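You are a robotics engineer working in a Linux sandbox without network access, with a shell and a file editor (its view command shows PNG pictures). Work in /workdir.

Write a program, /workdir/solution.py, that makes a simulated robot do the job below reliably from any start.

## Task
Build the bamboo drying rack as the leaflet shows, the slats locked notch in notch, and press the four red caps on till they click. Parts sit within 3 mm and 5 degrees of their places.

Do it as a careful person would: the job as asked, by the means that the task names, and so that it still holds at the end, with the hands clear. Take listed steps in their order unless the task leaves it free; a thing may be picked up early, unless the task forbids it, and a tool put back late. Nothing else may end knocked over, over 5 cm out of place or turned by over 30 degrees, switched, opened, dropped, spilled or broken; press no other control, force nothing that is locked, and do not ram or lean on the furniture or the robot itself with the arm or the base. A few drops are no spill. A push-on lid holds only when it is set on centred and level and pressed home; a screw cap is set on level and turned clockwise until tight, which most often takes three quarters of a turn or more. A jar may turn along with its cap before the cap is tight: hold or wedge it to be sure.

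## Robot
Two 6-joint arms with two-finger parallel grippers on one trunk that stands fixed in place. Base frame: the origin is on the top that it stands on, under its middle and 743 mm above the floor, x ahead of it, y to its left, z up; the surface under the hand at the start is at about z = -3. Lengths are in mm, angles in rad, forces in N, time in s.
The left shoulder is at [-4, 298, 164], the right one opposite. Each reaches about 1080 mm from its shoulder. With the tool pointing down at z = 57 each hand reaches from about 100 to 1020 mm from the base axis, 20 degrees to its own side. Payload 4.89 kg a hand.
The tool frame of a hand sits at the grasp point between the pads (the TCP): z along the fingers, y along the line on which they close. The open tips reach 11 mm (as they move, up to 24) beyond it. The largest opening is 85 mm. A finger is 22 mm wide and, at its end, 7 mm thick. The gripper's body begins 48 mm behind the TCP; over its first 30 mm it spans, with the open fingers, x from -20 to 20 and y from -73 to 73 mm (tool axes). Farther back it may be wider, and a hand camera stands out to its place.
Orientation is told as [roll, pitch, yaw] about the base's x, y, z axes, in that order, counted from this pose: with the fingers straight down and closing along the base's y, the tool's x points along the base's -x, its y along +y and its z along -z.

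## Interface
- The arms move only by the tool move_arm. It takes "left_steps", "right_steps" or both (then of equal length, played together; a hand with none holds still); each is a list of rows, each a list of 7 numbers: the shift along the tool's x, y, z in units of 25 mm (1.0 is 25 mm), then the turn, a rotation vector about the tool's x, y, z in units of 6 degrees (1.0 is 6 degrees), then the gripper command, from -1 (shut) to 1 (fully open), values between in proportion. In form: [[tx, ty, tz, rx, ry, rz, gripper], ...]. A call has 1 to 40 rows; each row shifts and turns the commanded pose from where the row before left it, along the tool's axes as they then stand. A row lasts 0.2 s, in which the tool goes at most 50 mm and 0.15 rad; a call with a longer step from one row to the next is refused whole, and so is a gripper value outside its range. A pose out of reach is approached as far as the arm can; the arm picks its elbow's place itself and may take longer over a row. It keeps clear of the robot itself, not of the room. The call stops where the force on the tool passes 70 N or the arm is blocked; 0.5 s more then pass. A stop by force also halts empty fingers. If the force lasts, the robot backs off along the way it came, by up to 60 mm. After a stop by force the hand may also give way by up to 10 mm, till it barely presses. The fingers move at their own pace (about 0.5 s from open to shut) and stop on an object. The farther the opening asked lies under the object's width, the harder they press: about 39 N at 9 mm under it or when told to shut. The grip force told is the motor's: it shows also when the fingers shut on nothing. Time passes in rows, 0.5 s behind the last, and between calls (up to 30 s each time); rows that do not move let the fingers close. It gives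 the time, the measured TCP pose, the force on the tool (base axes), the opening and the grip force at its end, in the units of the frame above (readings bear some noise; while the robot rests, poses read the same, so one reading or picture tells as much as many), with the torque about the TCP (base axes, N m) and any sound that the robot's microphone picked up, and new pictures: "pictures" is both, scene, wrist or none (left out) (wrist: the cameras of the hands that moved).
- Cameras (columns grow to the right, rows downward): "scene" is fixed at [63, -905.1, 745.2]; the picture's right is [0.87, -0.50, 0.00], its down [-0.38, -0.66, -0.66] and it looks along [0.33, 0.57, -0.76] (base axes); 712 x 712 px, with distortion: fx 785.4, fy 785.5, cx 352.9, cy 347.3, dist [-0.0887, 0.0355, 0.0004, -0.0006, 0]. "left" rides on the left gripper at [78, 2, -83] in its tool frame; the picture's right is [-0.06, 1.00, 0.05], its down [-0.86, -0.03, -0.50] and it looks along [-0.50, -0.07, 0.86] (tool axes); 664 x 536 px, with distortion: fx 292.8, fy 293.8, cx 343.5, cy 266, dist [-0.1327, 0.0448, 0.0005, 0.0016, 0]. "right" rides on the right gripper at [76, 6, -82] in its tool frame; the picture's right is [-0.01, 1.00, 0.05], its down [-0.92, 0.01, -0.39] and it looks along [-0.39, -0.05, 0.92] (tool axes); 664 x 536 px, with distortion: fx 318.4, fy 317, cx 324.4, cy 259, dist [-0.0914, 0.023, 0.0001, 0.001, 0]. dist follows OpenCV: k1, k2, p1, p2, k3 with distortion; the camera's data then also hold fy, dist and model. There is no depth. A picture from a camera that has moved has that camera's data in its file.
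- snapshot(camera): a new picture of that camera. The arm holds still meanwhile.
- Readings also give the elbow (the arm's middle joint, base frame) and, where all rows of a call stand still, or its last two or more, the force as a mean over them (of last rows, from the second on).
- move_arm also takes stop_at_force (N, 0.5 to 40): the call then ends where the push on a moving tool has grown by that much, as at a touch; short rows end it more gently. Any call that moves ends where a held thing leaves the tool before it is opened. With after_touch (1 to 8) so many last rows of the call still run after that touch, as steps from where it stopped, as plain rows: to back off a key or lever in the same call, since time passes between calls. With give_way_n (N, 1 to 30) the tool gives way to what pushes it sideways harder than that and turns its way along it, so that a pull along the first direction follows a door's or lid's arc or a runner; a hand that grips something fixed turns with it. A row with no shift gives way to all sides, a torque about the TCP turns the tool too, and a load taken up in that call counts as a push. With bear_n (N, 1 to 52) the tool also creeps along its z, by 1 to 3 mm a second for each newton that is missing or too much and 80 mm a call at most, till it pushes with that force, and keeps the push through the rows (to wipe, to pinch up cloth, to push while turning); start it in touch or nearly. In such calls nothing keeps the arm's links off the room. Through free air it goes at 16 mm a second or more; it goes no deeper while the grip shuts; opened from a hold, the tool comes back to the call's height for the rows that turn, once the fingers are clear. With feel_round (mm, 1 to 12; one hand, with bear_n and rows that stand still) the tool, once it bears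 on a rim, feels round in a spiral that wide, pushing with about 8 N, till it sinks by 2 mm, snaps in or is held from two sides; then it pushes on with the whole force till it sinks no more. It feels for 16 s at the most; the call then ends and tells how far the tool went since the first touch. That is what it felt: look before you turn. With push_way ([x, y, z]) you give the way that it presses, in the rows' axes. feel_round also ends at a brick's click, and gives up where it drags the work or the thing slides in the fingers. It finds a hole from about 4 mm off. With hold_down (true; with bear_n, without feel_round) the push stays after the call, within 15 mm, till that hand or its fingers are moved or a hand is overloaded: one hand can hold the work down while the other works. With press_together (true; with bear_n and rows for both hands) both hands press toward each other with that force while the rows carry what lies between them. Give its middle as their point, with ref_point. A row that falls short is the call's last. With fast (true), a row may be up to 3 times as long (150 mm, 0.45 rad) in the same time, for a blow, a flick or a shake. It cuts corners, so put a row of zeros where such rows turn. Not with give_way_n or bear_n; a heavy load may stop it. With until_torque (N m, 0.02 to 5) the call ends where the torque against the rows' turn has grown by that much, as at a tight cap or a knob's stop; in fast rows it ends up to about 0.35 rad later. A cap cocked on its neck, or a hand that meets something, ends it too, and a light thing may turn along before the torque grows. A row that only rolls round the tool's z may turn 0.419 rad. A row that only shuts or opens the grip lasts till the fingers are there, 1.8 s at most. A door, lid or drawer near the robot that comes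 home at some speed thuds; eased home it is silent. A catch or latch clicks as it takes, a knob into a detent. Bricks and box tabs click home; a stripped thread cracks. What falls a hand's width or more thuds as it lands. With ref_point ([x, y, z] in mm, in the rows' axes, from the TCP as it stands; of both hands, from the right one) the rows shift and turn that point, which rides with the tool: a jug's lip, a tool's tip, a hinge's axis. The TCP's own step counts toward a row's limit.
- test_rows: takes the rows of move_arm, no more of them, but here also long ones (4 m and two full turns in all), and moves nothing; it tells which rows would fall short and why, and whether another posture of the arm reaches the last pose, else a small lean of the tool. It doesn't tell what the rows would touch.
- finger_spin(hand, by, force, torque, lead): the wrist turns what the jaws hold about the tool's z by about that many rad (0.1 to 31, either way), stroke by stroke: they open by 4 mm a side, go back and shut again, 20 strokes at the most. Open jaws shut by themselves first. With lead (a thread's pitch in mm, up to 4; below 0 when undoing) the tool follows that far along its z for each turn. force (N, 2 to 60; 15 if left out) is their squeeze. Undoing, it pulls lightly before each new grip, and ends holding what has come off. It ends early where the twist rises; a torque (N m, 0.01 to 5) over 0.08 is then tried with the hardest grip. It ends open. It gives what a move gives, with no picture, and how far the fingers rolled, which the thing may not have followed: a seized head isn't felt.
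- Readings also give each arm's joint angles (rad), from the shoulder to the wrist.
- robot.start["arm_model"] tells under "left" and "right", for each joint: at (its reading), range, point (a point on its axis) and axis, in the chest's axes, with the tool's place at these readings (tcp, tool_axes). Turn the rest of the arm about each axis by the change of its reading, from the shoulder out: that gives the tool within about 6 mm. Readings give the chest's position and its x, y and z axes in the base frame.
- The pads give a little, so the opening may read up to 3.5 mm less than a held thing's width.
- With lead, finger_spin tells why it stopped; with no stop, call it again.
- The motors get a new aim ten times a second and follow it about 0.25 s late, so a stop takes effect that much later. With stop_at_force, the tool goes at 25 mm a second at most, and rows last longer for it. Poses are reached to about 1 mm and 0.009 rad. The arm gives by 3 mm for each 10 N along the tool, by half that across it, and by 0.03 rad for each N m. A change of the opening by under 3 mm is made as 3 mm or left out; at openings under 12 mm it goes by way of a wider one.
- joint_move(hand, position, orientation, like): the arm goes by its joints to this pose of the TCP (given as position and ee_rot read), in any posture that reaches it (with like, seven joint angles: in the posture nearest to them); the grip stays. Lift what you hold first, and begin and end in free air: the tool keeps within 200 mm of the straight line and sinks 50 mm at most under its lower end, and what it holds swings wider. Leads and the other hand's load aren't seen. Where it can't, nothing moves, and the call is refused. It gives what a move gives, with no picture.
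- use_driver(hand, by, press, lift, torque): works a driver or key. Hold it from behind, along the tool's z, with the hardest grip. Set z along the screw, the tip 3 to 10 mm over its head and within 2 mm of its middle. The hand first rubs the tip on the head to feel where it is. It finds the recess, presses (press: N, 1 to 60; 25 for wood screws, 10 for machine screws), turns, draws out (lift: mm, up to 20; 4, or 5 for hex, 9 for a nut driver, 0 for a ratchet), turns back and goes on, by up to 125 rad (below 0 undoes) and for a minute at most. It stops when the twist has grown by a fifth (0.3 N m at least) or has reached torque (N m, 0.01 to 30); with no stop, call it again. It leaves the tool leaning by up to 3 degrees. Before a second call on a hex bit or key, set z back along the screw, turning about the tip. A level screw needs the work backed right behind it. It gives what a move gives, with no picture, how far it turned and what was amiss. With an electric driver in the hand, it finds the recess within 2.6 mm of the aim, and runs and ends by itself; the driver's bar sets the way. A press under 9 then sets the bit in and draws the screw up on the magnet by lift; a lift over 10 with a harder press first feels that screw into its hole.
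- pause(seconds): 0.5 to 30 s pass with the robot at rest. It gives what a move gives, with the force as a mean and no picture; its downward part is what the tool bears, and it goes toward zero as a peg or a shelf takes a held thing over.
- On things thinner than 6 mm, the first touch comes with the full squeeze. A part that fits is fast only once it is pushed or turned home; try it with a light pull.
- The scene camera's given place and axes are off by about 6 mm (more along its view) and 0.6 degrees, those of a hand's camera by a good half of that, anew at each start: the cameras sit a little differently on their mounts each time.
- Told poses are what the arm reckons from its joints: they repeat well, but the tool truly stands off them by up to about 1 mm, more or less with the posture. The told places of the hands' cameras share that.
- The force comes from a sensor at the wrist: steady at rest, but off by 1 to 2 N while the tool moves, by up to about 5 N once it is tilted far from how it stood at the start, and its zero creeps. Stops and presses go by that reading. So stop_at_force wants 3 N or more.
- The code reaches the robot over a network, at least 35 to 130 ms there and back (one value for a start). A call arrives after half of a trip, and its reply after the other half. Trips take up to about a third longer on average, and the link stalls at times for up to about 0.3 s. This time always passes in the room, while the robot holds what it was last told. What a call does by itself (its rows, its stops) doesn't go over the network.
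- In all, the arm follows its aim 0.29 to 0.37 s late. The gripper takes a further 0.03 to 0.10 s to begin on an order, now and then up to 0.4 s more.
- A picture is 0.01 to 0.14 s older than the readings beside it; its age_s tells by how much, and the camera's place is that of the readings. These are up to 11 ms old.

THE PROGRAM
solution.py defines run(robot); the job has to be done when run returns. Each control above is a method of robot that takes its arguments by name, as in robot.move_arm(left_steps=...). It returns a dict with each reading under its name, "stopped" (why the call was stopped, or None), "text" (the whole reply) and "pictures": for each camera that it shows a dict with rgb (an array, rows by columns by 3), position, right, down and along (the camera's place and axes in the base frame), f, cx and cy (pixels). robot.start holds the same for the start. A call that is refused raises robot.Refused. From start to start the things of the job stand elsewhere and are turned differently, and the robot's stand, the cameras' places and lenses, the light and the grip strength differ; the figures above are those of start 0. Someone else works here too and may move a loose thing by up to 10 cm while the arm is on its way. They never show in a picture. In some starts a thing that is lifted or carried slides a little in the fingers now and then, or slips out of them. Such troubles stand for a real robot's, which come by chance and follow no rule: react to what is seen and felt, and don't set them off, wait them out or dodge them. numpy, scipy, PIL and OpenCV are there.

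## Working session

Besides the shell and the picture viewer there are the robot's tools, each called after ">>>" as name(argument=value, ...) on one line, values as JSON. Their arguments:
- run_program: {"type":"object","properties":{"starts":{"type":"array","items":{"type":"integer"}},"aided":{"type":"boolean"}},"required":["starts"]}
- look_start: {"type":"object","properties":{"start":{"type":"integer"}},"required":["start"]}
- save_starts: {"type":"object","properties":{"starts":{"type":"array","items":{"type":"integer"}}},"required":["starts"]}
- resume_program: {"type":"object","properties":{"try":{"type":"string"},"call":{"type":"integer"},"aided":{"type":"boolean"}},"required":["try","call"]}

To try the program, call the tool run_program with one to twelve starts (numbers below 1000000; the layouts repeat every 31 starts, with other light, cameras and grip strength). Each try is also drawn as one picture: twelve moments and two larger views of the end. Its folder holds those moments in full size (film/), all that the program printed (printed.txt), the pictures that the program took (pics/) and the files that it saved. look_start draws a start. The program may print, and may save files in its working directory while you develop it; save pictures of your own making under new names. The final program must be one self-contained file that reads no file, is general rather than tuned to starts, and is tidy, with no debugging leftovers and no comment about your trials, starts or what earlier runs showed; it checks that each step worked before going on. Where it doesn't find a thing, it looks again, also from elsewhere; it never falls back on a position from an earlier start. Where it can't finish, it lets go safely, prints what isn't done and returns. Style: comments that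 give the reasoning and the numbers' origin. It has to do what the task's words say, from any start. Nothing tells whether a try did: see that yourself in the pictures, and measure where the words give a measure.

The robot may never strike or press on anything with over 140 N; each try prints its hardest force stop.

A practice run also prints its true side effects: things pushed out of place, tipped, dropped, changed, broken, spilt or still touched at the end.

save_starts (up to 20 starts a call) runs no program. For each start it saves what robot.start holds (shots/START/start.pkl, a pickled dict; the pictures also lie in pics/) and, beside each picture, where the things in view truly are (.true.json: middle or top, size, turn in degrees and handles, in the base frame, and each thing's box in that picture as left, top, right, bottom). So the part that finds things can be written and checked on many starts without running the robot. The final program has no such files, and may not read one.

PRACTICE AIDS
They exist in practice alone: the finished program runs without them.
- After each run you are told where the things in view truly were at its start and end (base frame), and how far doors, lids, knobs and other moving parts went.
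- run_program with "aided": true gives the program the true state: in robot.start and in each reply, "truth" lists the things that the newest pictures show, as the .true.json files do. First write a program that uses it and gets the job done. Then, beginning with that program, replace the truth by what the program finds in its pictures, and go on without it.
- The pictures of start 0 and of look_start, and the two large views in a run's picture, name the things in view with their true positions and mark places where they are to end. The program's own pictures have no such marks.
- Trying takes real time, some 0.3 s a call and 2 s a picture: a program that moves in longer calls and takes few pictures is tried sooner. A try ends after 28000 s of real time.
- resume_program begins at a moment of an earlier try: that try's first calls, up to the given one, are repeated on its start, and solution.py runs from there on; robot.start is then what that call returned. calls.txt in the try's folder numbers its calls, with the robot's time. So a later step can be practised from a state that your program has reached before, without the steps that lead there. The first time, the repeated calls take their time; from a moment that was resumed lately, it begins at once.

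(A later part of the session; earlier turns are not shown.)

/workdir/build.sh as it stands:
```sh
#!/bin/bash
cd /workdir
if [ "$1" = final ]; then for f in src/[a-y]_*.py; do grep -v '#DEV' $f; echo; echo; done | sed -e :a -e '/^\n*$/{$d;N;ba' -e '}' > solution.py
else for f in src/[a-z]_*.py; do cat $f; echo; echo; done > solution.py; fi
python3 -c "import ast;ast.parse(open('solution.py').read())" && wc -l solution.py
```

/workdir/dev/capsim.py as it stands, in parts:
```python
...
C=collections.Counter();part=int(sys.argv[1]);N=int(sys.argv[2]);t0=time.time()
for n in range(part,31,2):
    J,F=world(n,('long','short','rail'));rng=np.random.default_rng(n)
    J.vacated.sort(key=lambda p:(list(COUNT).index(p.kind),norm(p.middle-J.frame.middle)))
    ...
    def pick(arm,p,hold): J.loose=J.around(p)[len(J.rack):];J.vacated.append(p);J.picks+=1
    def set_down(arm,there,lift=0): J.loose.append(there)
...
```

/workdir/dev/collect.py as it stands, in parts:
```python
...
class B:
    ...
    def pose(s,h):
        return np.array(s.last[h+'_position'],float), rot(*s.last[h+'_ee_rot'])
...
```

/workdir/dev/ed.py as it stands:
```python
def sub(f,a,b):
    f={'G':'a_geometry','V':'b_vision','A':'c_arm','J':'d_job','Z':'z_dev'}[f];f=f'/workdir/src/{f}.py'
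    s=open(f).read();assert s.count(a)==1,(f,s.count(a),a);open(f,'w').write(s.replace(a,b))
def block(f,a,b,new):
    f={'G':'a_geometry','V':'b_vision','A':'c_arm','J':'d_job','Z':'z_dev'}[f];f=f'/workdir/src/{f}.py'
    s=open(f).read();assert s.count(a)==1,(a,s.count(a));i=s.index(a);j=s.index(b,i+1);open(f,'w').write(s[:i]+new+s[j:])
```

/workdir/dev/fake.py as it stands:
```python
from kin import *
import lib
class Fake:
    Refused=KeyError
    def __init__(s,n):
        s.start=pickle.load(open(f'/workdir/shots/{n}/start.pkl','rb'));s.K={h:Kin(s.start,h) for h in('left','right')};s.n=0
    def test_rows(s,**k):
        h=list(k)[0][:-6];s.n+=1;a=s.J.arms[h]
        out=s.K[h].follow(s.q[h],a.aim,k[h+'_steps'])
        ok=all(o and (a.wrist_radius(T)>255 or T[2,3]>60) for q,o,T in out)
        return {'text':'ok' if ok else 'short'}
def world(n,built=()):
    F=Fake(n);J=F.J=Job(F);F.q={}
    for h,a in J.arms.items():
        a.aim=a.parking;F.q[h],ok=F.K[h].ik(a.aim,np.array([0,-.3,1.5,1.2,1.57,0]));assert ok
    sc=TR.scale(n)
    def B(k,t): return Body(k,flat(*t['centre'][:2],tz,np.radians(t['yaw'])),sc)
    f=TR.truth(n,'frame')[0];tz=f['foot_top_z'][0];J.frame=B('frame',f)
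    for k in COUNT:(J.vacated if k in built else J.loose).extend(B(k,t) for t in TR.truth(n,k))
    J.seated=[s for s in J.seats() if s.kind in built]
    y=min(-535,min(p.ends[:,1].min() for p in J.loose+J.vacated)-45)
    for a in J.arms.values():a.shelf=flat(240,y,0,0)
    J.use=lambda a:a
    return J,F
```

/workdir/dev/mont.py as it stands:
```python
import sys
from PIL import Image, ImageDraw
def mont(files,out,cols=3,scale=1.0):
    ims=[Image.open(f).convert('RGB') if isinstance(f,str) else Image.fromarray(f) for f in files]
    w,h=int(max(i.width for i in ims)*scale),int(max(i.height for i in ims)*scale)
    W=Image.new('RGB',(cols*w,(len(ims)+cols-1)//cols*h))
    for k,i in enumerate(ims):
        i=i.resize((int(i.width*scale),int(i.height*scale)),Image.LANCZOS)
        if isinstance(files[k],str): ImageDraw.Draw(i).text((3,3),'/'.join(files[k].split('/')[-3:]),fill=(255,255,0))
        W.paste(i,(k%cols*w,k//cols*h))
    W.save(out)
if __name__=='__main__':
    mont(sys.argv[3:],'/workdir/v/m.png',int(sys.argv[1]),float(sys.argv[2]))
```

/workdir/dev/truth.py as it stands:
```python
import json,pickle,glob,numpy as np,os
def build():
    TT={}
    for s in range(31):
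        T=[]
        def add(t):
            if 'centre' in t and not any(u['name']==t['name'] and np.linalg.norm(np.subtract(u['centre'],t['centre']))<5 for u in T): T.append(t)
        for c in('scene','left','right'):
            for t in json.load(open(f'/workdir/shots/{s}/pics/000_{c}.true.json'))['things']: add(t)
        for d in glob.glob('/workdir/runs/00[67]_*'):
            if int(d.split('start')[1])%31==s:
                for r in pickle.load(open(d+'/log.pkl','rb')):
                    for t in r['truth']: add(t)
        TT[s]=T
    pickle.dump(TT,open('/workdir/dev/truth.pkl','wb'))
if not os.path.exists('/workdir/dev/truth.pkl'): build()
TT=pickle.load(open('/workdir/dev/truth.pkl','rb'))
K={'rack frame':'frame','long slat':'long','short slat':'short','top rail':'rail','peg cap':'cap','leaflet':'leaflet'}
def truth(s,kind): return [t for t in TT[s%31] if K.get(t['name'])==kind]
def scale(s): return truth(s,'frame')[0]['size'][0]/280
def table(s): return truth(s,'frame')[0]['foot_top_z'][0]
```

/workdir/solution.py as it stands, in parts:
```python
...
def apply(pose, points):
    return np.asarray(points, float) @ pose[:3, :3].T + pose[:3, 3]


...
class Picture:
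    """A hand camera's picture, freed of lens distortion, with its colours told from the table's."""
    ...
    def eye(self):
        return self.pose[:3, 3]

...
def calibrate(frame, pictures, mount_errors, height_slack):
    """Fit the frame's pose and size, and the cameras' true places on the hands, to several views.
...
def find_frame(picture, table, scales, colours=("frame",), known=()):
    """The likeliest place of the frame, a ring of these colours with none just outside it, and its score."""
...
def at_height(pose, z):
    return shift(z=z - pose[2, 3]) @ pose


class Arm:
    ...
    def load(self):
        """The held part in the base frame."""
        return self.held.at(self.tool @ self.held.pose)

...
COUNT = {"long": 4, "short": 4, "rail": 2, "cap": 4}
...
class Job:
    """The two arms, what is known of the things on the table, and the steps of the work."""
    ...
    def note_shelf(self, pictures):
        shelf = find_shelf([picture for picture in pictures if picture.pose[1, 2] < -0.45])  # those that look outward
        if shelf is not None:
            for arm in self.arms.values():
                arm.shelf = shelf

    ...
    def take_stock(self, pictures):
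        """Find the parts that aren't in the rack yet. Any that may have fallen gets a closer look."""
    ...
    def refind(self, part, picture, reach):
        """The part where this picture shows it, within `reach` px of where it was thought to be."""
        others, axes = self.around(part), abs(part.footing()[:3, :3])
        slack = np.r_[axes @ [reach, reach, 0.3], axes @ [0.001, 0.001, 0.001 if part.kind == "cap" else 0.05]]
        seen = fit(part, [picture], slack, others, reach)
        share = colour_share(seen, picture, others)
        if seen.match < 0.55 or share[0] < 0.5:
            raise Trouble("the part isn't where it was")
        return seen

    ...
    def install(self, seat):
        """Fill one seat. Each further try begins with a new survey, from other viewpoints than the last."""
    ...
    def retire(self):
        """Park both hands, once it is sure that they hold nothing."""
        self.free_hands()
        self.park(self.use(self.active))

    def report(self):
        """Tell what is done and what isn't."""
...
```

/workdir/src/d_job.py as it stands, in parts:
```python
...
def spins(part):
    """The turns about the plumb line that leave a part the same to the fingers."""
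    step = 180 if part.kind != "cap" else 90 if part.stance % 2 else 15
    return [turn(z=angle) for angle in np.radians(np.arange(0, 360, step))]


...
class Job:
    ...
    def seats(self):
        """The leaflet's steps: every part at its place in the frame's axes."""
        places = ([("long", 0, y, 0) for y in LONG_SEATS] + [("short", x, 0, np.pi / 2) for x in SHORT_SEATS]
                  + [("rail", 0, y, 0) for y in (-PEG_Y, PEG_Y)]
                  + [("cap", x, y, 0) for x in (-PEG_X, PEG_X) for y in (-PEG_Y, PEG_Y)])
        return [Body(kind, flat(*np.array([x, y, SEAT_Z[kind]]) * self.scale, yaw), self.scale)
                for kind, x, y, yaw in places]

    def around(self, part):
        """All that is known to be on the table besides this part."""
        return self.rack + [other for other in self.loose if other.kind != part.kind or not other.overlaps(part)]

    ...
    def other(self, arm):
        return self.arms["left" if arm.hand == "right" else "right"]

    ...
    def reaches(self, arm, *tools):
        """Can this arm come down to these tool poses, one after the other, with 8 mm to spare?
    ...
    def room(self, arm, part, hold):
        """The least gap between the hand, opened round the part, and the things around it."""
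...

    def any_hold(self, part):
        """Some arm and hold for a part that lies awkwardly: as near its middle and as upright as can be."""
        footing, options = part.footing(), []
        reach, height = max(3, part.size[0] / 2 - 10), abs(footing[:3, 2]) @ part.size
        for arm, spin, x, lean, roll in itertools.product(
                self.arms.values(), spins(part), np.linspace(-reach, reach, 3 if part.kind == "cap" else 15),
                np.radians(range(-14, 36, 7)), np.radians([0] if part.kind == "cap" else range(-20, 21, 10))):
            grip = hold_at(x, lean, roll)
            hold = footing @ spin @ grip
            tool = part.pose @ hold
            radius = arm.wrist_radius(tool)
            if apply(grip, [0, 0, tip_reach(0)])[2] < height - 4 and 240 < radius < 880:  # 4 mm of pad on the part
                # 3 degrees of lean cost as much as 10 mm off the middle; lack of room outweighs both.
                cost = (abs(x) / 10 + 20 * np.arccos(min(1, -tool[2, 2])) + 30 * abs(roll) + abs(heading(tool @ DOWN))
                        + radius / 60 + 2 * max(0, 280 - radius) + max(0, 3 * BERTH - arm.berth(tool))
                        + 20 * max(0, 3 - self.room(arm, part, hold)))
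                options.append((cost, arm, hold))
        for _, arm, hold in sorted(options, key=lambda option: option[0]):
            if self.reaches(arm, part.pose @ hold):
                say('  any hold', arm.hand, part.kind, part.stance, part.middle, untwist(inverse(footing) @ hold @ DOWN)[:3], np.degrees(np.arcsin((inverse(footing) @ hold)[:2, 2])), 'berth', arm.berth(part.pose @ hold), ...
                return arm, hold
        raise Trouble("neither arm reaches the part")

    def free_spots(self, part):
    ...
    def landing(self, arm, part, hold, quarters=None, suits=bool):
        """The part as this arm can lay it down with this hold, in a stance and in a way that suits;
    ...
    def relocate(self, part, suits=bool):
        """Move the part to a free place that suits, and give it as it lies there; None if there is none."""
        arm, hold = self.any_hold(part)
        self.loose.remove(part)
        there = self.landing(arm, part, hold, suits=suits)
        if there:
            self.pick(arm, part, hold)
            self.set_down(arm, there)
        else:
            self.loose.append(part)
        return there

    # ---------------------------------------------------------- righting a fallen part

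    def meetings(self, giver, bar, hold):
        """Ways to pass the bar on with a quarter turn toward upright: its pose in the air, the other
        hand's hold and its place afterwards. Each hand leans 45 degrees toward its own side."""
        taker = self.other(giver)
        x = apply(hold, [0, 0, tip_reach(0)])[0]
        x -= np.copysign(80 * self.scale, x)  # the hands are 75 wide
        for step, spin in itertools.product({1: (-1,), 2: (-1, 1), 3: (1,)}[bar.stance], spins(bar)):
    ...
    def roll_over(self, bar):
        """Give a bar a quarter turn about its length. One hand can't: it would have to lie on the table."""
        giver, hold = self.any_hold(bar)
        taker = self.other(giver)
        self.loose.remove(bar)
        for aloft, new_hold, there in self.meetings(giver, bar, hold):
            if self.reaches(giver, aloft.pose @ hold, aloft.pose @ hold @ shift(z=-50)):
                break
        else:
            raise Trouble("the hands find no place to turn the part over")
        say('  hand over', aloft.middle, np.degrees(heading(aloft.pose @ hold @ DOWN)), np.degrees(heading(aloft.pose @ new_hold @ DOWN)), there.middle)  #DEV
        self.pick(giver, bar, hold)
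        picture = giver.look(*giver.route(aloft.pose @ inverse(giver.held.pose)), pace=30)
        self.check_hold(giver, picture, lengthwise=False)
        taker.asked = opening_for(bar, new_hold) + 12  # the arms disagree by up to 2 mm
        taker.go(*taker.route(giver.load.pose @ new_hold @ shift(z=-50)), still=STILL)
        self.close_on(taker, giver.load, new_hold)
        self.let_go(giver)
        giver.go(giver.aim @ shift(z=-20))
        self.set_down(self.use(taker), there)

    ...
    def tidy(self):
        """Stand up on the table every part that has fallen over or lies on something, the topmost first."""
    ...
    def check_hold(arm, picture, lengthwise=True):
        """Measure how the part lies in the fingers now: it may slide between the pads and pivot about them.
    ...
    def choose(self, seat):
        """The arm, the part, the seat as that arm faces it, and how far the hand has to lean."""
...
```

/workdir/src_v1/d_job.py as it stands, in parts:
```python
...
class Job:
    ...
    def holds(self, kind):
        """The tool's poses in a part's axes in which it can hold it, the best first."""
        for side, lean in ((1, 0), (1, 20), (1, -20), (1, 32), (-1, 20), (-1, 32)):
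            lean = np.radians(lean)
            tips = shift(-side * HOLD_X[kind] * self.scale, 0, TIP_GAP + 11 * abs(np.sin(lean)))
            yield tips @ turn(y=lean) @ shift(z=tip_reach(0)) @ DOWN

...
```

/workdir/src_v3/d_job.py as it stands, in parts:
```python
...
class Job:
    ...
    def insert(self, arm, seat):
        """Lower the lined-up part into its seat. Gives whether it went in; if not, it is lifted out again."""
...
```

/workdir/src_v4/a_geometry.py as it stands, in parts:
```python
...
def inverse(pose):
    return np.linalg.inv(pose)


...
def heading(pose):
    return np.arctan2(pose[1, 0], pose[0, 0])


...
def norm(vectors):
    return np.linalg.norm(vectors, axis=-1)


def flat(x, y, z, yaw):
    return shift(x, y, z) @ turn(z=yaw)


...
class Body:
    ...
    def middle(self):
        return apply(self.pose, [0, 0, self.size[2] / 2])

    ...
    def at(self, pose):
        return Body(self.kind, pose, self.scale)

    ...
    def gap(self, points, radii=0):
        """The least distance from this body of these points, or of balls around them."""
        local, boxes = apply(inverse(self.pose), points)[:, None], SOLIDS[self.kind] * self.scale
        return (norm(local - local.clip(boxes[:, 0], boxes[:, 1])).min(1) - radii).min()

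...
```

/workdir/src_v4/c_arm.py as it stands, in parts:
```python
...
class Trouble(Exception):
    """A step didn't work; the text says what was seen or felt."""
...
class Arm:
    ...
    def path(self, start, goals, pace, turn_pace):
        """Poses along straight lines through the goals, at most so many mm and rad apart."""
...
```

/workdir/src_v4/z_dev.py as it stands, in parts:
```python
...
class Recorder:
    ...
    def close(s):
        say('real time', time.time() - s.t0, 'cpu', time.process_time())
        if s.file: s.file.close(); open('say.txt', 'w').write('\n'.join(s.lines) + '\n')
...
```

```bash
cd /workdir && python3 - <<'EOF'
import sys; sys.path.insert(0,'dev')
from ed import *
sub('J','''    def any_hold(self, part):
        """Some arm and hold for a part that lies awkwardly: as near its middle and as upright as can be."""
        footing, options = part.footing(), []''','''    def holds(self, part):
        """Arms and holds for a part that lies awkwardly, as near its middle and as upright as can be: first
        the best of all, then the best with finger room for each other arm and way round."""
        footing, options, given = part.footing(), [], set()''')
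sub('J','''        for arm, spin, x, lean, roll in itertools.product(
                self.arms.values(), spins(part), np.linspace(-reach, reach, 3 if part.kind == "cap" else 15),
                np.radians(range(-14, 36, 7)), np.radians([0] if part.kind == "cap" else range(-20, 21, 10))):''','''        for arm, (way, spin), x, lean, roll in itertools.product(
                self.arms.values(), enumerate(spins(part)), np.linspace(-reach, reach, 3 if part.kind == "cap" else 15),
                np.radians(range(-14, 36, 7)), np.radians([0] if part.kind == "cap" else range(-20, 21, 10))):''')
sub('J','''                options.append((cost, arm, hold))
        for _, arm, hold in sorted(options, key=lambda option: option[0]):
            if self.reaches(arm, part.pose @ hold):
''','''                options.append((cost, arm, way, hold))
        for _, arm, way, hold in sorted(options, key=lambda option: option[0]):
            if ((arm, way) not in given and (not given or self.room(arm, part, hold) > 1)
                    and self.reaches(arm, part.pose @ hold)):
''')
sub('J','''                return arm, hold
        raise Trouble("neither arm reaches the part")
''','''                given.add((arm, way))
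                yield arm, hold
        if not given:
            raise Trouble("neither arm reaches the part")
''')
block('J','''        arm, hold = self.any_hold(part)
        self.loose.remove(part)''','''    # ---------------------------------------------------------- righting''','''        self.loose.remove(part)
        for arm, hold in self.holds(part):
            if there := self.landing(arm, part, hold, suits=suits):
                self.pick(arm, part, hold)
                self.set_down(arm, there)
                return there
        self.loose.append(part)
        return None

''')
block('J','''        giver, hold = self.any_hold(bar)''','''            if self.reaches(giver, aloft''','''        self.loose.remove(bar)
        for giver, hold, aloft, new_hold, there in (
                (arm, grip, *meeting) for arm, grip in self.holds(bar) for meeting in self.meetings(arm, bar, grip)):
''')
sub('J','''        self.check_hold(giver, picture, lengthwise=False)
''','''        self.check_hold(giver, picture, lengthwise=False)
        taker = self.other(giver)
''')
EOF
grep -n "any_hold" src/*.py; cd dev; (timeout 1500 python3 capsim.py 0 4 > /tmp/c0 & timeout 1500 python3 capsim.py 1 4 > /tmp/c1; wait); cat /tmp/c0 /tmp/c1
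```

```text
Still running in the background as job /tmp/bash_jobs.1000/de23572a0bde (pid 19012).
```

```bash
cat /tmp/bash_jobs.1000/de23572a0bde/stderr; cat /tmp/c0 /tmp/c1 | grep -E 'X|Counter'; cat /tmp/c0 /tmp/c1 | wc -l
```

```text
Counter({'ok': 64})
Counter({'ok': 60})
33
```

```bash
cd /workdir/dev && sed 's/for n in range(part,31,2):/for n in (4,7,12,13,16,1,14,0):/; s/default_rng(n)/default_rng(n+100)/' capsim.py > capsim2.py && cat > barsim.py <<'EOF'
from fake import *
import lib,collections
lib.say=lambda *a:None
C=collections.Counter();t0=time.time()
for n in range(31):
    rng=np.random.default_rng(n);row=[]
    for ki,kind in enumerate(('long','short','rail')):
      J,F=world(n,('long','short')[:ki]);loose,vac,seated=list(J.loose),list(J.vacated),list(J.seated);S=[s for s in J.seats() if s.kind==kind]
      P=sorted((p for p in loose if p.kind==kind),key=lambda p:norm(p.middle-J.frame.middle))
      def pick(arm,p,hold): J.loose=J.around(p)[len(J.rack):];J.vacated.append(p);J.picks+=1;arm.held=p.at(inverse(hold))
      def set_down(arm,there,lift=0):
          J.loose.append(there)
          for a in J.arms.values(): a.held=None
      J.pick,J.set_down,J.inspect=pick,set_down,lambda p:p;J.check_hold=J.close_on=J.let_go=lambda *a,**k:None
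      for a in J.arms.values(): a.look=a.go=lambda *a,**k:None
      for i in range(2 if P else 0):
        k=int(rng.integers(len(P)))*i;J.loose=[p for p in loose if p not in P[:k+1]];J.vacated=vac+P[:k+1];J.seated=seated+S[:k];J.picks=0
        for t in range(200):
            st=int(rng.integers(1,4)) if kind!='rail' else 1
            bar=P[k].at(P[k].pose@flat(*rng.normal(0,[30,25]),0,rng.normal(0,.15))@inverse(P[k].footing(st)))
            if all(o.gap(np.linspace(*bar.ends,41))>9 for o in J.rack+J.loose) and bar.middle[0]>230: break
        J.loose.append(bar)
        try:
            J.tidy();J.choose(S[k]);r=str(J.picks);C['ok']+=1
        except Trouble as e: r='X(%s%d %d,%d,%d,s%d,p%d %s)'%(kind,k,*bar.middle[:2],np.degrees(heading(bar.pose)),st,J.picks,str(e)[:30]);C[str(e)]+=1
        row.append(r)
    print(n,' '.join(row),'%.0fs'%(time.time()-t0),flush=True)
print(C)
EOF
(timeout 1700 python3 capsim2.py 0 8 > /tmp/c0 2>&1 & timeout 1700 python3 barsim.py > /tmp/c1 2>&1; wait); cat /tmp/c0 /tmp/c1
```

```text
Still running in the background as job /tmp/bash_jobs.1000/8943a24257b8 (pid 19080).
```

```bash
cat /tmp/c0 /tmp/c1
```

```text
4 [327. -90.] 2 2 2 3 2 2 2 3 34s
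7 [ 345. -124.] 2 2 2 3 2 2 2 3 268s
12 [331. -35.] 2 2 2 3 2 2 2 3 336s
13 [ 283. -109.] 2 2 2 4 2 2 2 3 468s
16 [355. -50.] 2 2 2 3 2 2 2 3 892s
1 [242.  23.] 2 2 2 3 2 2 2 3 966s
14 [ 276. -103.] 2 2 2 3 2 2 2 3 1079s
0 1 2 1 1 1 1 22s
1 2 2 1 1 1 1 45s
2 2 2 1 1 1 1 77s
3 1 1 2 1 1 1 101s
4 2 1 2 2 1 1 130s
5 1 1 1 1 1 1 151s
6 1 1 1 2 1 1 181s
7 2 1 2 1 1 1 212s
8 1 1 2 2 1 1 242s
9 2 1 1 1 1 1 267s
10 2 2 1 1 1 1 296s
11 1 1 1 2 1 1 321s
12 1 1 2 1 1 1 345s
13 2 1 1 1 1 1 366s
14 2 1 1 1 1 1 387s
15 2 2 1 1 1 1 413s
16 2 1 1 2 1 1 442s
17 1 1 1 1 1 1 461s
18 1 2 1 2 1 1 491s
19 2 1 1 1 1 1 513s
20 1 1 1 1 1 1 532s
21 2 1 1 2 1 1 558s
22 X(long0 452,-240,15,s2,p0 the hands find no place to tur) 1 2 1 1 1 586s
23 2 1 1 2 1 1 614s
24 2 1 1 1 1 1 639s
25 1 1 2 2 1 1 662s
26 1 2 2 2 1 1 700s
27 1 1 2 2 1 1 732s
28 1 1 2 1 1 1 762s
29 1 1 1 1 1 1 780s
30 2 1 1 1 1 1 807s
Counter({'ok': 185, 'the hands find no place to turn the part over': 1})
```

```bash
cd /workdir && sed -n 495,530p runs/036_start2019/calls.txt | awk '{printf "%s:%s%s ", $1,$2,substr($4,1,1)}'; echo; cat > dev/harness.py <<'EOF'

def run(robot):
    import glob, json
    from PIL import Image
    now = robot.start
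    robot = Recorder(robot); robot.start = pickle.load(open('/workdir/shots/2019/start.pkl', 'rb'))
    J = Job(robot); JOB[:] = [J]
    fs = sorted(glob.glob('/workdir/runs/036_start2019/pics/*_[lr]*.json'), key=lambda f: int(f.split('/')[-1].split('_')[0]))[2:18]
    pics = []
    for f in fs:
        j = json.load(open(f)); h = f.split('_')[-1][:-5]; a = J.arms[h]; j['rgb'] = np.array(Image.open(f[:-4] + 'png').convert('RGB'))
        q = Picture(j, h, np.eye(4), 85, np.eye(4), np.zeros(2)); pics.append(Picture(j, h, q.told @ inverse(a.mount), 85, np.eye(4), a.grey)); a.grey = pics[-1].grey
    s, fr = max((find_frame(p, -5, (0.93, 0.97, 1.01)) for p in pics[:5]), key=lambda x: x[0])
    fr, err = calibrate(fr, pics, dict.fromkeys(J.arms, np.eye(4)), 10)
    J.frame, err = calibrate(fr.at(at_height(fr.pose, -7.5)), pics, err, 0.3); J.note_shelf(pics[:10])
    for h, a in J.arms.items(): a.mount_error = err[h]; a.reply = now; a.aim = a.tool
    J.take_stock(pics[:10]); print(len(J.loose), J.frame.match)
    J.vacated = sorted(J.loose, key=lambda p: (list(COUNT).index(p.kind), norm(p.middle - J.frame.middle))); J.loose = []
    S = J.seats(); last = min(S[-4:], key=lambda s: norm(apply(J.frame.pose, s.middle)[:2] - [213, 6])); J.seated = [s for s in S if s is not last]
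    try: J.install(last)
    except Exception: import traceback; print(traceback.format_exc())
    J.retire(); J.report(); robot.close()
EOF
./build.sh && cat dev/harness.py >> solution.py; cat /tmp/c0 | tail -2
```

```text
495:1200.7m 496:1200.8t 497:1202.9m 498:1203.0t 499:1204.9m 500:1223.6m 501:1223.7t 502:1229.8m 503:1230.0t 504:1233.5m 505:1233.7t 506:1237.2m 507:1237.4t 508:1240.9m 509:1241.1t 510:1244.6m 511:1246.0t 512:1253.5m 513:1253.6t 514:1253.7t 515:1254.0t 516:1254.2t 517:1254.6t 518:1255.6t 519:1255.7t 520:1255.9t 521:1256.0t 522:1258.5t 523:1261.5t 524:1262.4t 525:1262.5t 526:1262.8t 527:1265.5t 528:1265.8t 529:1266.2t 530:1266.4t 
1842 solution.py
1 [242.  23.] 2 2 2 3 2 2 2 3 966s
14 [ 276. -103.] 2 2 2 3 2 2 2 3 1079s
```

>>> resume_program(try="036_start2019", call=588)

```text
start 2019: the program ran to its end; ended at 1930 s after 353 calls; force stops 0; side effects: none; picture: runs/038_start2019/film.png
truly, at the start (base frame, mm): rack frame middle [327.0, -90.0, 19.0], turned -79.0 degrees; long slat middle [339.0, -286.0, 0.0], turned -1.0 degrees; short slat middle [420.0, -450.0, 0.0], turned 1.0 degrees; long slat middle [340.0, -337.0, 0.0], turned 9.0 degrees; short slat middle [435.0, -416.0, 0.0], turned 3.0 degrees; long slat middle [389.0, -368.0, 0.0], turned 12.0 degrees; short slat middle [369.0, -557.0, 0.0], turned 16.0 degrees; long slat middle [391.0, -508.0, 0.0], turned 12.0 degrees; short slat middle [540.0, -555.0, 0.0], turned 9.0 degrees; top rail middle [297.0, 119.0, -2.0], turned 7.0 degrees; top rail middle [334.0, 86.0, -2.0], turned 6.0 degrees; peg cap middle [445.0, 17.0, 0.0], turned 92.0 degrees; peg cap middle [408.0, -247.0, 0.0], turned 15.0 degrees; peg cap middle [470.0, -57.0, 0.0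], turned 99.0 degrees; peg cap middle [493.0, -189.0, 0.0], turned 94.0 degrees; leaflet middle [620.0, -99.0, 125.0], turned -83.0 degrees
truly, at the end (base frame, mm): rack frame middle [329.0, -90.0, 19.0], turned -79.0 degrees; long slat middle [386.0, -79.0, 11.0], turned 101.0 degrees; short slat middle [334.0, -114.0, 17.0], turned -169.0 degrees; long slat middle [274.0, -102.0, 11.0], turned 101.0 degrees; short slat middle [343.0, -161.0, 17.0], turned 11.0 degrees; long slat middle [348.0, -87.0, 11.0], turned 101.0 degrees; short slat middle [325.0, -67.0, 17.0], turned 11.0 degrees; long slat middle [311.0, -94.0, 11.0], turned 101.0 degrees; short slat middle [316.0, -21.0, 17.0], turned 11.0 degrees; top rail middle [236.0, -109.0, 31.0], turned -79.0 degrees; top rail middle [422.0, -72.0, 31.0], turned 101.0 degrees; peg cap middle [400.0, 42.0, 44.0], turned 148.0 degrees; peg cap middle [258.0, -223.0, 44.0], turned -90.0 degrees; peg cap middle [213.0, 5.0, 44.0], turned -106.0 degrees; peg cap middle [445.0, -186.0, 44.0], turned 62.0 degrees
14 0.8920710059171597
cap: no such part is in view
cap: the part, or something next to it, seems to have been moved
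cap: the part isn't where it was
The rack is built and its four caps are pressed on.
```

```bash
cd /workdir && cp dev/final_v3.py solution.py; tail -2 /tmp/c0; cut -c1-200 runs/038_start2019/say.txt | grep -v sighted
```

```text
0 [ 280. -171.] 2 2 2 3 2 2 2 3 1299s
Counter({'ok': 64})
#0 shelf [427.2 -682.6] 7.45
#0 TROUBLE no such part is in view
#21   frame [-0.8 -1.7 -0.2 0.6 1.2 9.7] 0.84
#33   inspected 5 cap [333.7 143.4 -0.7] 1.49 -> [333.6 143.5 1.0] 1 [0.0 0.0] [47, 52, 53, 57, 57, 58, 47, 48, 74, 75, 76, 76, 51, 59] [0.0 47.4]
#34   any hold left cap 1 [333.6 143.5 1.0] [0.0 0.0 26.3] [0.0 0.0] berth 341.06 room 3.73
#78   any hold left cap 1 [333.6 143.5 1.0] [0.0 0.0 26.3] [0.0 0.0] berth 368.06 room 3.73
#94   part [-0.0 -0.0 0.2 -0.0 -0.0 0.0] 0.62 (0.82 0.00 1.00) 0.30
#95   part [0.0 0.0 0.3 0.0 0.0 0.0] 0.57 (0.56 0.00 1.00) 0.30
#95   clutter [0.5 0.3] False
#95 TROUBLE the part, or something next to it, seems to have been moved
#119   frame [-0.1 0.0 -0.0 0.4 1.6 0.3] 0.86
#130   inspected 5 cap [333.8 143.2 -0.7] 1.49 -> [333.4 143.5 1.0] 1 [0.0 -0.0] [45, 55, 54, 59, 57, 57, 47, 48, 79, 78, 77, 77, 55, 55] [0.0 42.3]
#131   any hold left cap 1 [333.4 143.5 1.0] [0.0 0.0 26.3] [0.0 0.0] berth 345.43 room 3.69
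#175   any hold left cap 1 [333.4 143.5 1.0] [0.0 0.0 26.3] [0.0 0.0] berth 370.53 room 3.69
#191   part [-0.0 -0.2 0.2 0.0 -0.0 -0.0] 0.67 (0.83 0.00 1.00) 0.30
#192   part [-0.0 -0.0 0.4 0.0 -0.0 0.0] 0.53 (0.57 0.00 1.00) 0.30
#192 TROUBLE the part isn't where it was
#215   frame [0.1 -0.2 -0.2 -0.0 1.4 0.4] 0.86
#227   inspected 5 cap [333.5 143.3 -0.7] 1.49 -> [333.4 143.6 1.0] 1 [-0.0 0.0] [47, 51, 51, 54, 53, 53, 48, 45, 77, 79, 75, 77, 52, 55] [0.0 43.3]
#228   any hold left cap 1 [333.4 143.6 1.0] [0.0 0.0 26.3] [0.0 0.0] berth 345.30 room 3.72
#272   any hold left cap 1 [333.4 143.6 1.0] [0.0 0.0 26.3] [0.0 0.0] berth 370.49 room 3.72
#288   part [-0.0 -0.1 0.4 -0.0 -0.0 0.0] 0.68 (0.83 0.00 1.00) 0.30
#289   part [-0.0 -0.2 0.4 -0.0 -0.0 0.0] 0.55 (0.56 0.00 1.00) 0.30
#289   clutter [0.5 0.2] False
#295   set down [351.0 -355.1 1.0] 1 -0.02
#309   inspected 5 cap [351.0 -355.1 -0.7] 1.49 -> [351.1 -355.2 0.9] 1 [-0.0 0.0] [55, 63, 92, 90, 91, 91, 66, 68, 66, 68, 66, 67, 82, 81] [0.8 31.6]
#310   tipping right 1 [351.1 -355.2 0.9] 101.17
#311   part [-0.1 0.5 -0.1 -0.0 -0.0 0.0] 1.00 (0.92 0.00 1.00) 0.29
#312   part [-0.0 -0.1 -0.9 0.0 0.0 -0.0] 1.00 (0.90 0.00 1.00) 0.26
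#312   clutter [0.0 0.0] False
#317   set down [351.1 -355.2 -0.1] 0 1.26
#331   inspected 5 cap [351.1 -355.2 -0.7] 1.49 -> [350.6 -356.4 -0.1] 0 [-0.0 -0.0] [100, 100, 52, 63, 60, 62, 58, 62, 54, 66, 53, 63, 56, 66] [0.0 0.0]
#334 cap right [350.6 -356.4] -3.83 131.25 0.00 243.04
#335   part [0.2 0.2 -0.0 -0.0 -0.0 0.0] 1.00 (0.94 0.00 1.00) 0.25
#336   part [-0.2 0.0 -0.0 0.0 -0.0 0.0] 1.00 (0.95 0.00 1.00) 0.21
#336   clutter [0.0 0.0] False
#341   held [0.5 0.2 0.1 0.0 0.0 0.0] 1.00 [0.3 0.2 0.4 1.0 1.0 1.0] 16.80 3
#341   frame [-0.2 0.5 0.3 1.5 -0.9 1.1] 0.78
#343    trim [-0.2 -0.2 -0.2 -0.2]
#344   inserted 4.44 [-2.8 2.3 1.7]
#345    ! 1908.10 ['heard: snap']
#345   pushed 0.14 [-5.0 -1.3 14.3]
#350   proud -0.22 [0.0 -0.1 1.6]
#352   frame [-0.3 -0.4 0.3 0.8 -1.1 -0.0] 0.82
#353 real time 685.82 cpu 244.28
```

```bash
cd /workdir && python3 - <<'EOF'
import glob,re
rows=[]
for f in sorted(glob.glob('runs/0[23]*/say.txt')):
    L=open(f).readlines();kind=None
    for i,l in enumerate(L):
        m=re.match(r'#\d+ (long|short|rail|cap) ',l) or re.search(r'any hold \w+ (\w+)',l)
        if m: kind=m.group(1)
        if 'tipping' in l: kind='cap'
        m=re.search(r'  part \[.*?\] ([\d.]+) \(([\d.]+)',l)
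        if m and min(map(float,m.groups()))<.7: rows.append((kind,*m.groups(),'TROUBLE' in L[i+1]))
for k in('long','short','rail','cap'): print(k,sorted(r[1]+'/'+r[2]+'!'*r[3] for r in rows if r[0]==k))
EOF
python3 - <<'EOF'
import sys; sys.path.insert(0,'/workdir/dev')
from ed import *
sub('J','''        if seen.match < 0.55 or share[0] < 0.5:
''','''        if min(seen.match, share[0]) < (0.3 if part.kind == "cap" else 0.55):  # one arc of a cap fixes its place
''')
EOF
./build.sh final && python3 dev/lint.py; md5sum solution.py; cp solution.py dev/final_v4.py; awk 'length>120' solution.py | wc -l; cat dev/score.py
```

```text
long ['0.00/0.00!', '0.00/0.00!', '0.01/0.00!', '0.02/0.26!', '0.06/0.00!', '0.08/0.68!', '0.14/0.02!', '0.31/0.18!', '0.36/0.09!', '0.42/0.14!']
short ['0.00/0.00!', '0.20/0.23!', '0.49/0.91!', '0.50/0.94!', '0.55/0.97!', '0.61/0.99', '0.63/0.95', '0.69/0.96']
rail ['0.00/0.00!', '0.17/0.22!']
cap ['0.00/0.00!', '0.48/0.39!', '0.53/0.57!', '0.55/0.56', '0.57/0.56', '0.62/0.82', '0.67/0.83', '0.68/0.83']
1759 solution.py
undefined set()
leftover 744     """A step didn't work; the text says what was seen or felt."""
leftover 1752     """Build the rack. In any case end with both hands empty and parked, and say what isn't done."""
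no docstring: ['__init__', '__init__', '__init__', '__init__']
5fae1bc19ab145d5b7623918c4af3f42  solution.py
0
import sys,numpy as np
from scipy.optimize import least_squares, linear_sum_assignment
# line: start | frame x y z yaw | 8 slats (long, short alternating) x y z yaw | 2 rails x y z yaw | 4 caps x y z
S={'L':[(0,y,20) for y in(-60,-20,20,60)],'S':[(x,0,26) for x in(-75,-25,25,75)],'R':[(0,y,40) for y in(-100,100)],'C':[(x,y,54) for x in(-122,122) for y in(-100,100)]}
for line in sys.stdin:
    v=list(map(float,line.split())); n=int(v[0]); f=np.array(v[1:5]); bars=np.array(v[5:45]).reshape(10,4); caps=np.array(v[45:]).reshape(4,3)
    G={'L':bars[0:8:2],'S':bars[1:8:2],'R':bars[8:],'C':caps}
    def res(p):
        a=np.radians(f[3]+p[1]); R=np.array([[np.cos(a),-np.sin(a),0],[np.sin(a),np.cos(a),0],[0,0,1]]); out=[]
        for k,g in G.items():
            w=(np.array(S[k])-[0,0,28])*p[0]@R.T+f[:3]; d=g[:,None,:3]-w[None]
            i,j=linear_sum_assignment(np.linalg.norm(d,axis=2)); out.append(d[i,j])
        return np.concatenate(out)
    p=least_squares(lambda p:res(p).ravel(),[1,0],bounds=([.9,-.5],[1.1,.5])).x
    e=np.linalg.norm(res(p),axis=1); ang=abs((bars[:,3]-f[3]+45)%90-45).max()
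    print(n,'scale %.3f worst mm: long %.1f short %.1f rail %.1f cap %.1f; worst deg %d'%(p[0],e[:4].max(),e[4:8].max(),e[8:10].max(),e[10:].max(),ang))
```

```bash
cd /workdir && grep -E -B3 -A1 '  part \[.*\] (0\.49 \(0\.91|0\.50 \(0\.94|0\.55 \(0\.97)' runs/0[23]*/say.txt | cut -c6-200; grep -E '  part \[.*\] (0\.61 \(0\.99|0\.63 \(0\.95|0\.69 \(0\.96|0\.48 \(0\.39)' runs/0[23]*/say.txt | cut -c6-200
```

```text
020_start172/say.txt-#188   proud 0.20 [0.4 0.3 1.0]
020_start172/say.txt-#190   frame [0.1 -0.1 0.1 -1.4 0.3 0.4] 0.87
020_start172/say.txt-#193   any hold right short 0 [264.9 -340.4 -1.2] [5.8 -4.0 31.4] [-14.0 9.7] berth 130.07 room 2.93
020_start172/say.txt:#199   part [0.2 0.1 -0.0 0.0 0.0 2.2] 0.55 (0.97 0.00 1.00) 0.26
020_start172/say.txt-#199 TROUBLE the part isn't where it was

022_start204/say.txt-#214   proud 0.17 [0.1 -0.5 0.6]
022_start204/say.txt-#216   frame [-0.1 -0.2 0.1 0.8 -1.1 -0.6] 0.87
022_start204/say.txt-#218   any hold right short 0 [347.7 -304.9 0.7] [0.0 -4.1 29.4] [0.0 10.0] berth 95.22 room 3.44
022_start204/say.txt:#222   part [0.5 0.6 0.0 -0.0 -0.0 -1.2] 0.49 (0.91 0.00 1.00) 0.21
022_start204/say.txt-#222 TROUBLE the part isn't where it was

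023_start314/say.txt-#187   frame [0.0 -0.2 0.2 0.1 -0.6 0.1] 0.82
023_start314/say.txt-#189   any hold right short 0 [541.2 -556.7 -0.6] [-2.9 -4.1 30.6] [7.0 9.9] berth 34.89 room 5.97
023_start314/say.txt-#203   part [-1.2 1.1 -0.0 0.0 0.0 5.8] 0.63 (0.95 0.00 1.00) 0.20
023_start314/say.txt:#204   part [0.1 0.2 0.0 0.0 0.0 -3.9] 0.50 (0.94 0.00 1.00) 0.11
023_start314/say.txt-#204 TROUBLE the part isn't where it was
020_start162/say.txt:#454   part [0.0 -0.1 -0.9 0.0 0.0 0.0] 0.48 (0.39 0.06 1.00) 0.29
020_start170/say.txt:#152   part [-0.4 -0.2 -0.1 0.0 -0.0 -1.1] 0.69 (0.96 0.00 1.00) 0.19
023_start314/say.txt:#203   part [-1.2 1.1 -0.0 0.0 0.0 5.8] 0.63 (0.95 0.00 1.00) 0.20
031_start410/say.txt:#299   part [0.0 0.5 0.0 0.0 0.0 4.2] 0.61 (0.99 0.00 0.81) 0.15
```

```bash
cd /workdir && python3 - <<'EOF'
import sys; sys.path.insert(0,'/workdir/dev')
from ed import *
sub('J','''        if min(seen.match, share[0]) < (0.3 if part.kind == "cap" else 0.55):  # one arc of a cap fixes its place
''','''        # Shade or a neighbour may take half of its edges and colour; a moved part loses one or the other wholly.
        if min(seen.match, share[0]) < 0.35:
''')
EOF
./build.sh final && python3 dev/lint.py; md5sum solution.py; cp solution.py dev/final_v4.py; awk 'length>120' solution.py | wc -l
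```

```text
1760 solution.py
undefined set()
leftover 744     """A step didn't work; the text says what was seen or felt."""
leftover 1753     """Build the rack. In any case end with both hands empty and parked, and say what isn't done."""
no docstring: ['__init__', '__init__', '__init__', '__init__']
63ef52db839c890c821218c4f9ec8ddf  solution.py
0
```

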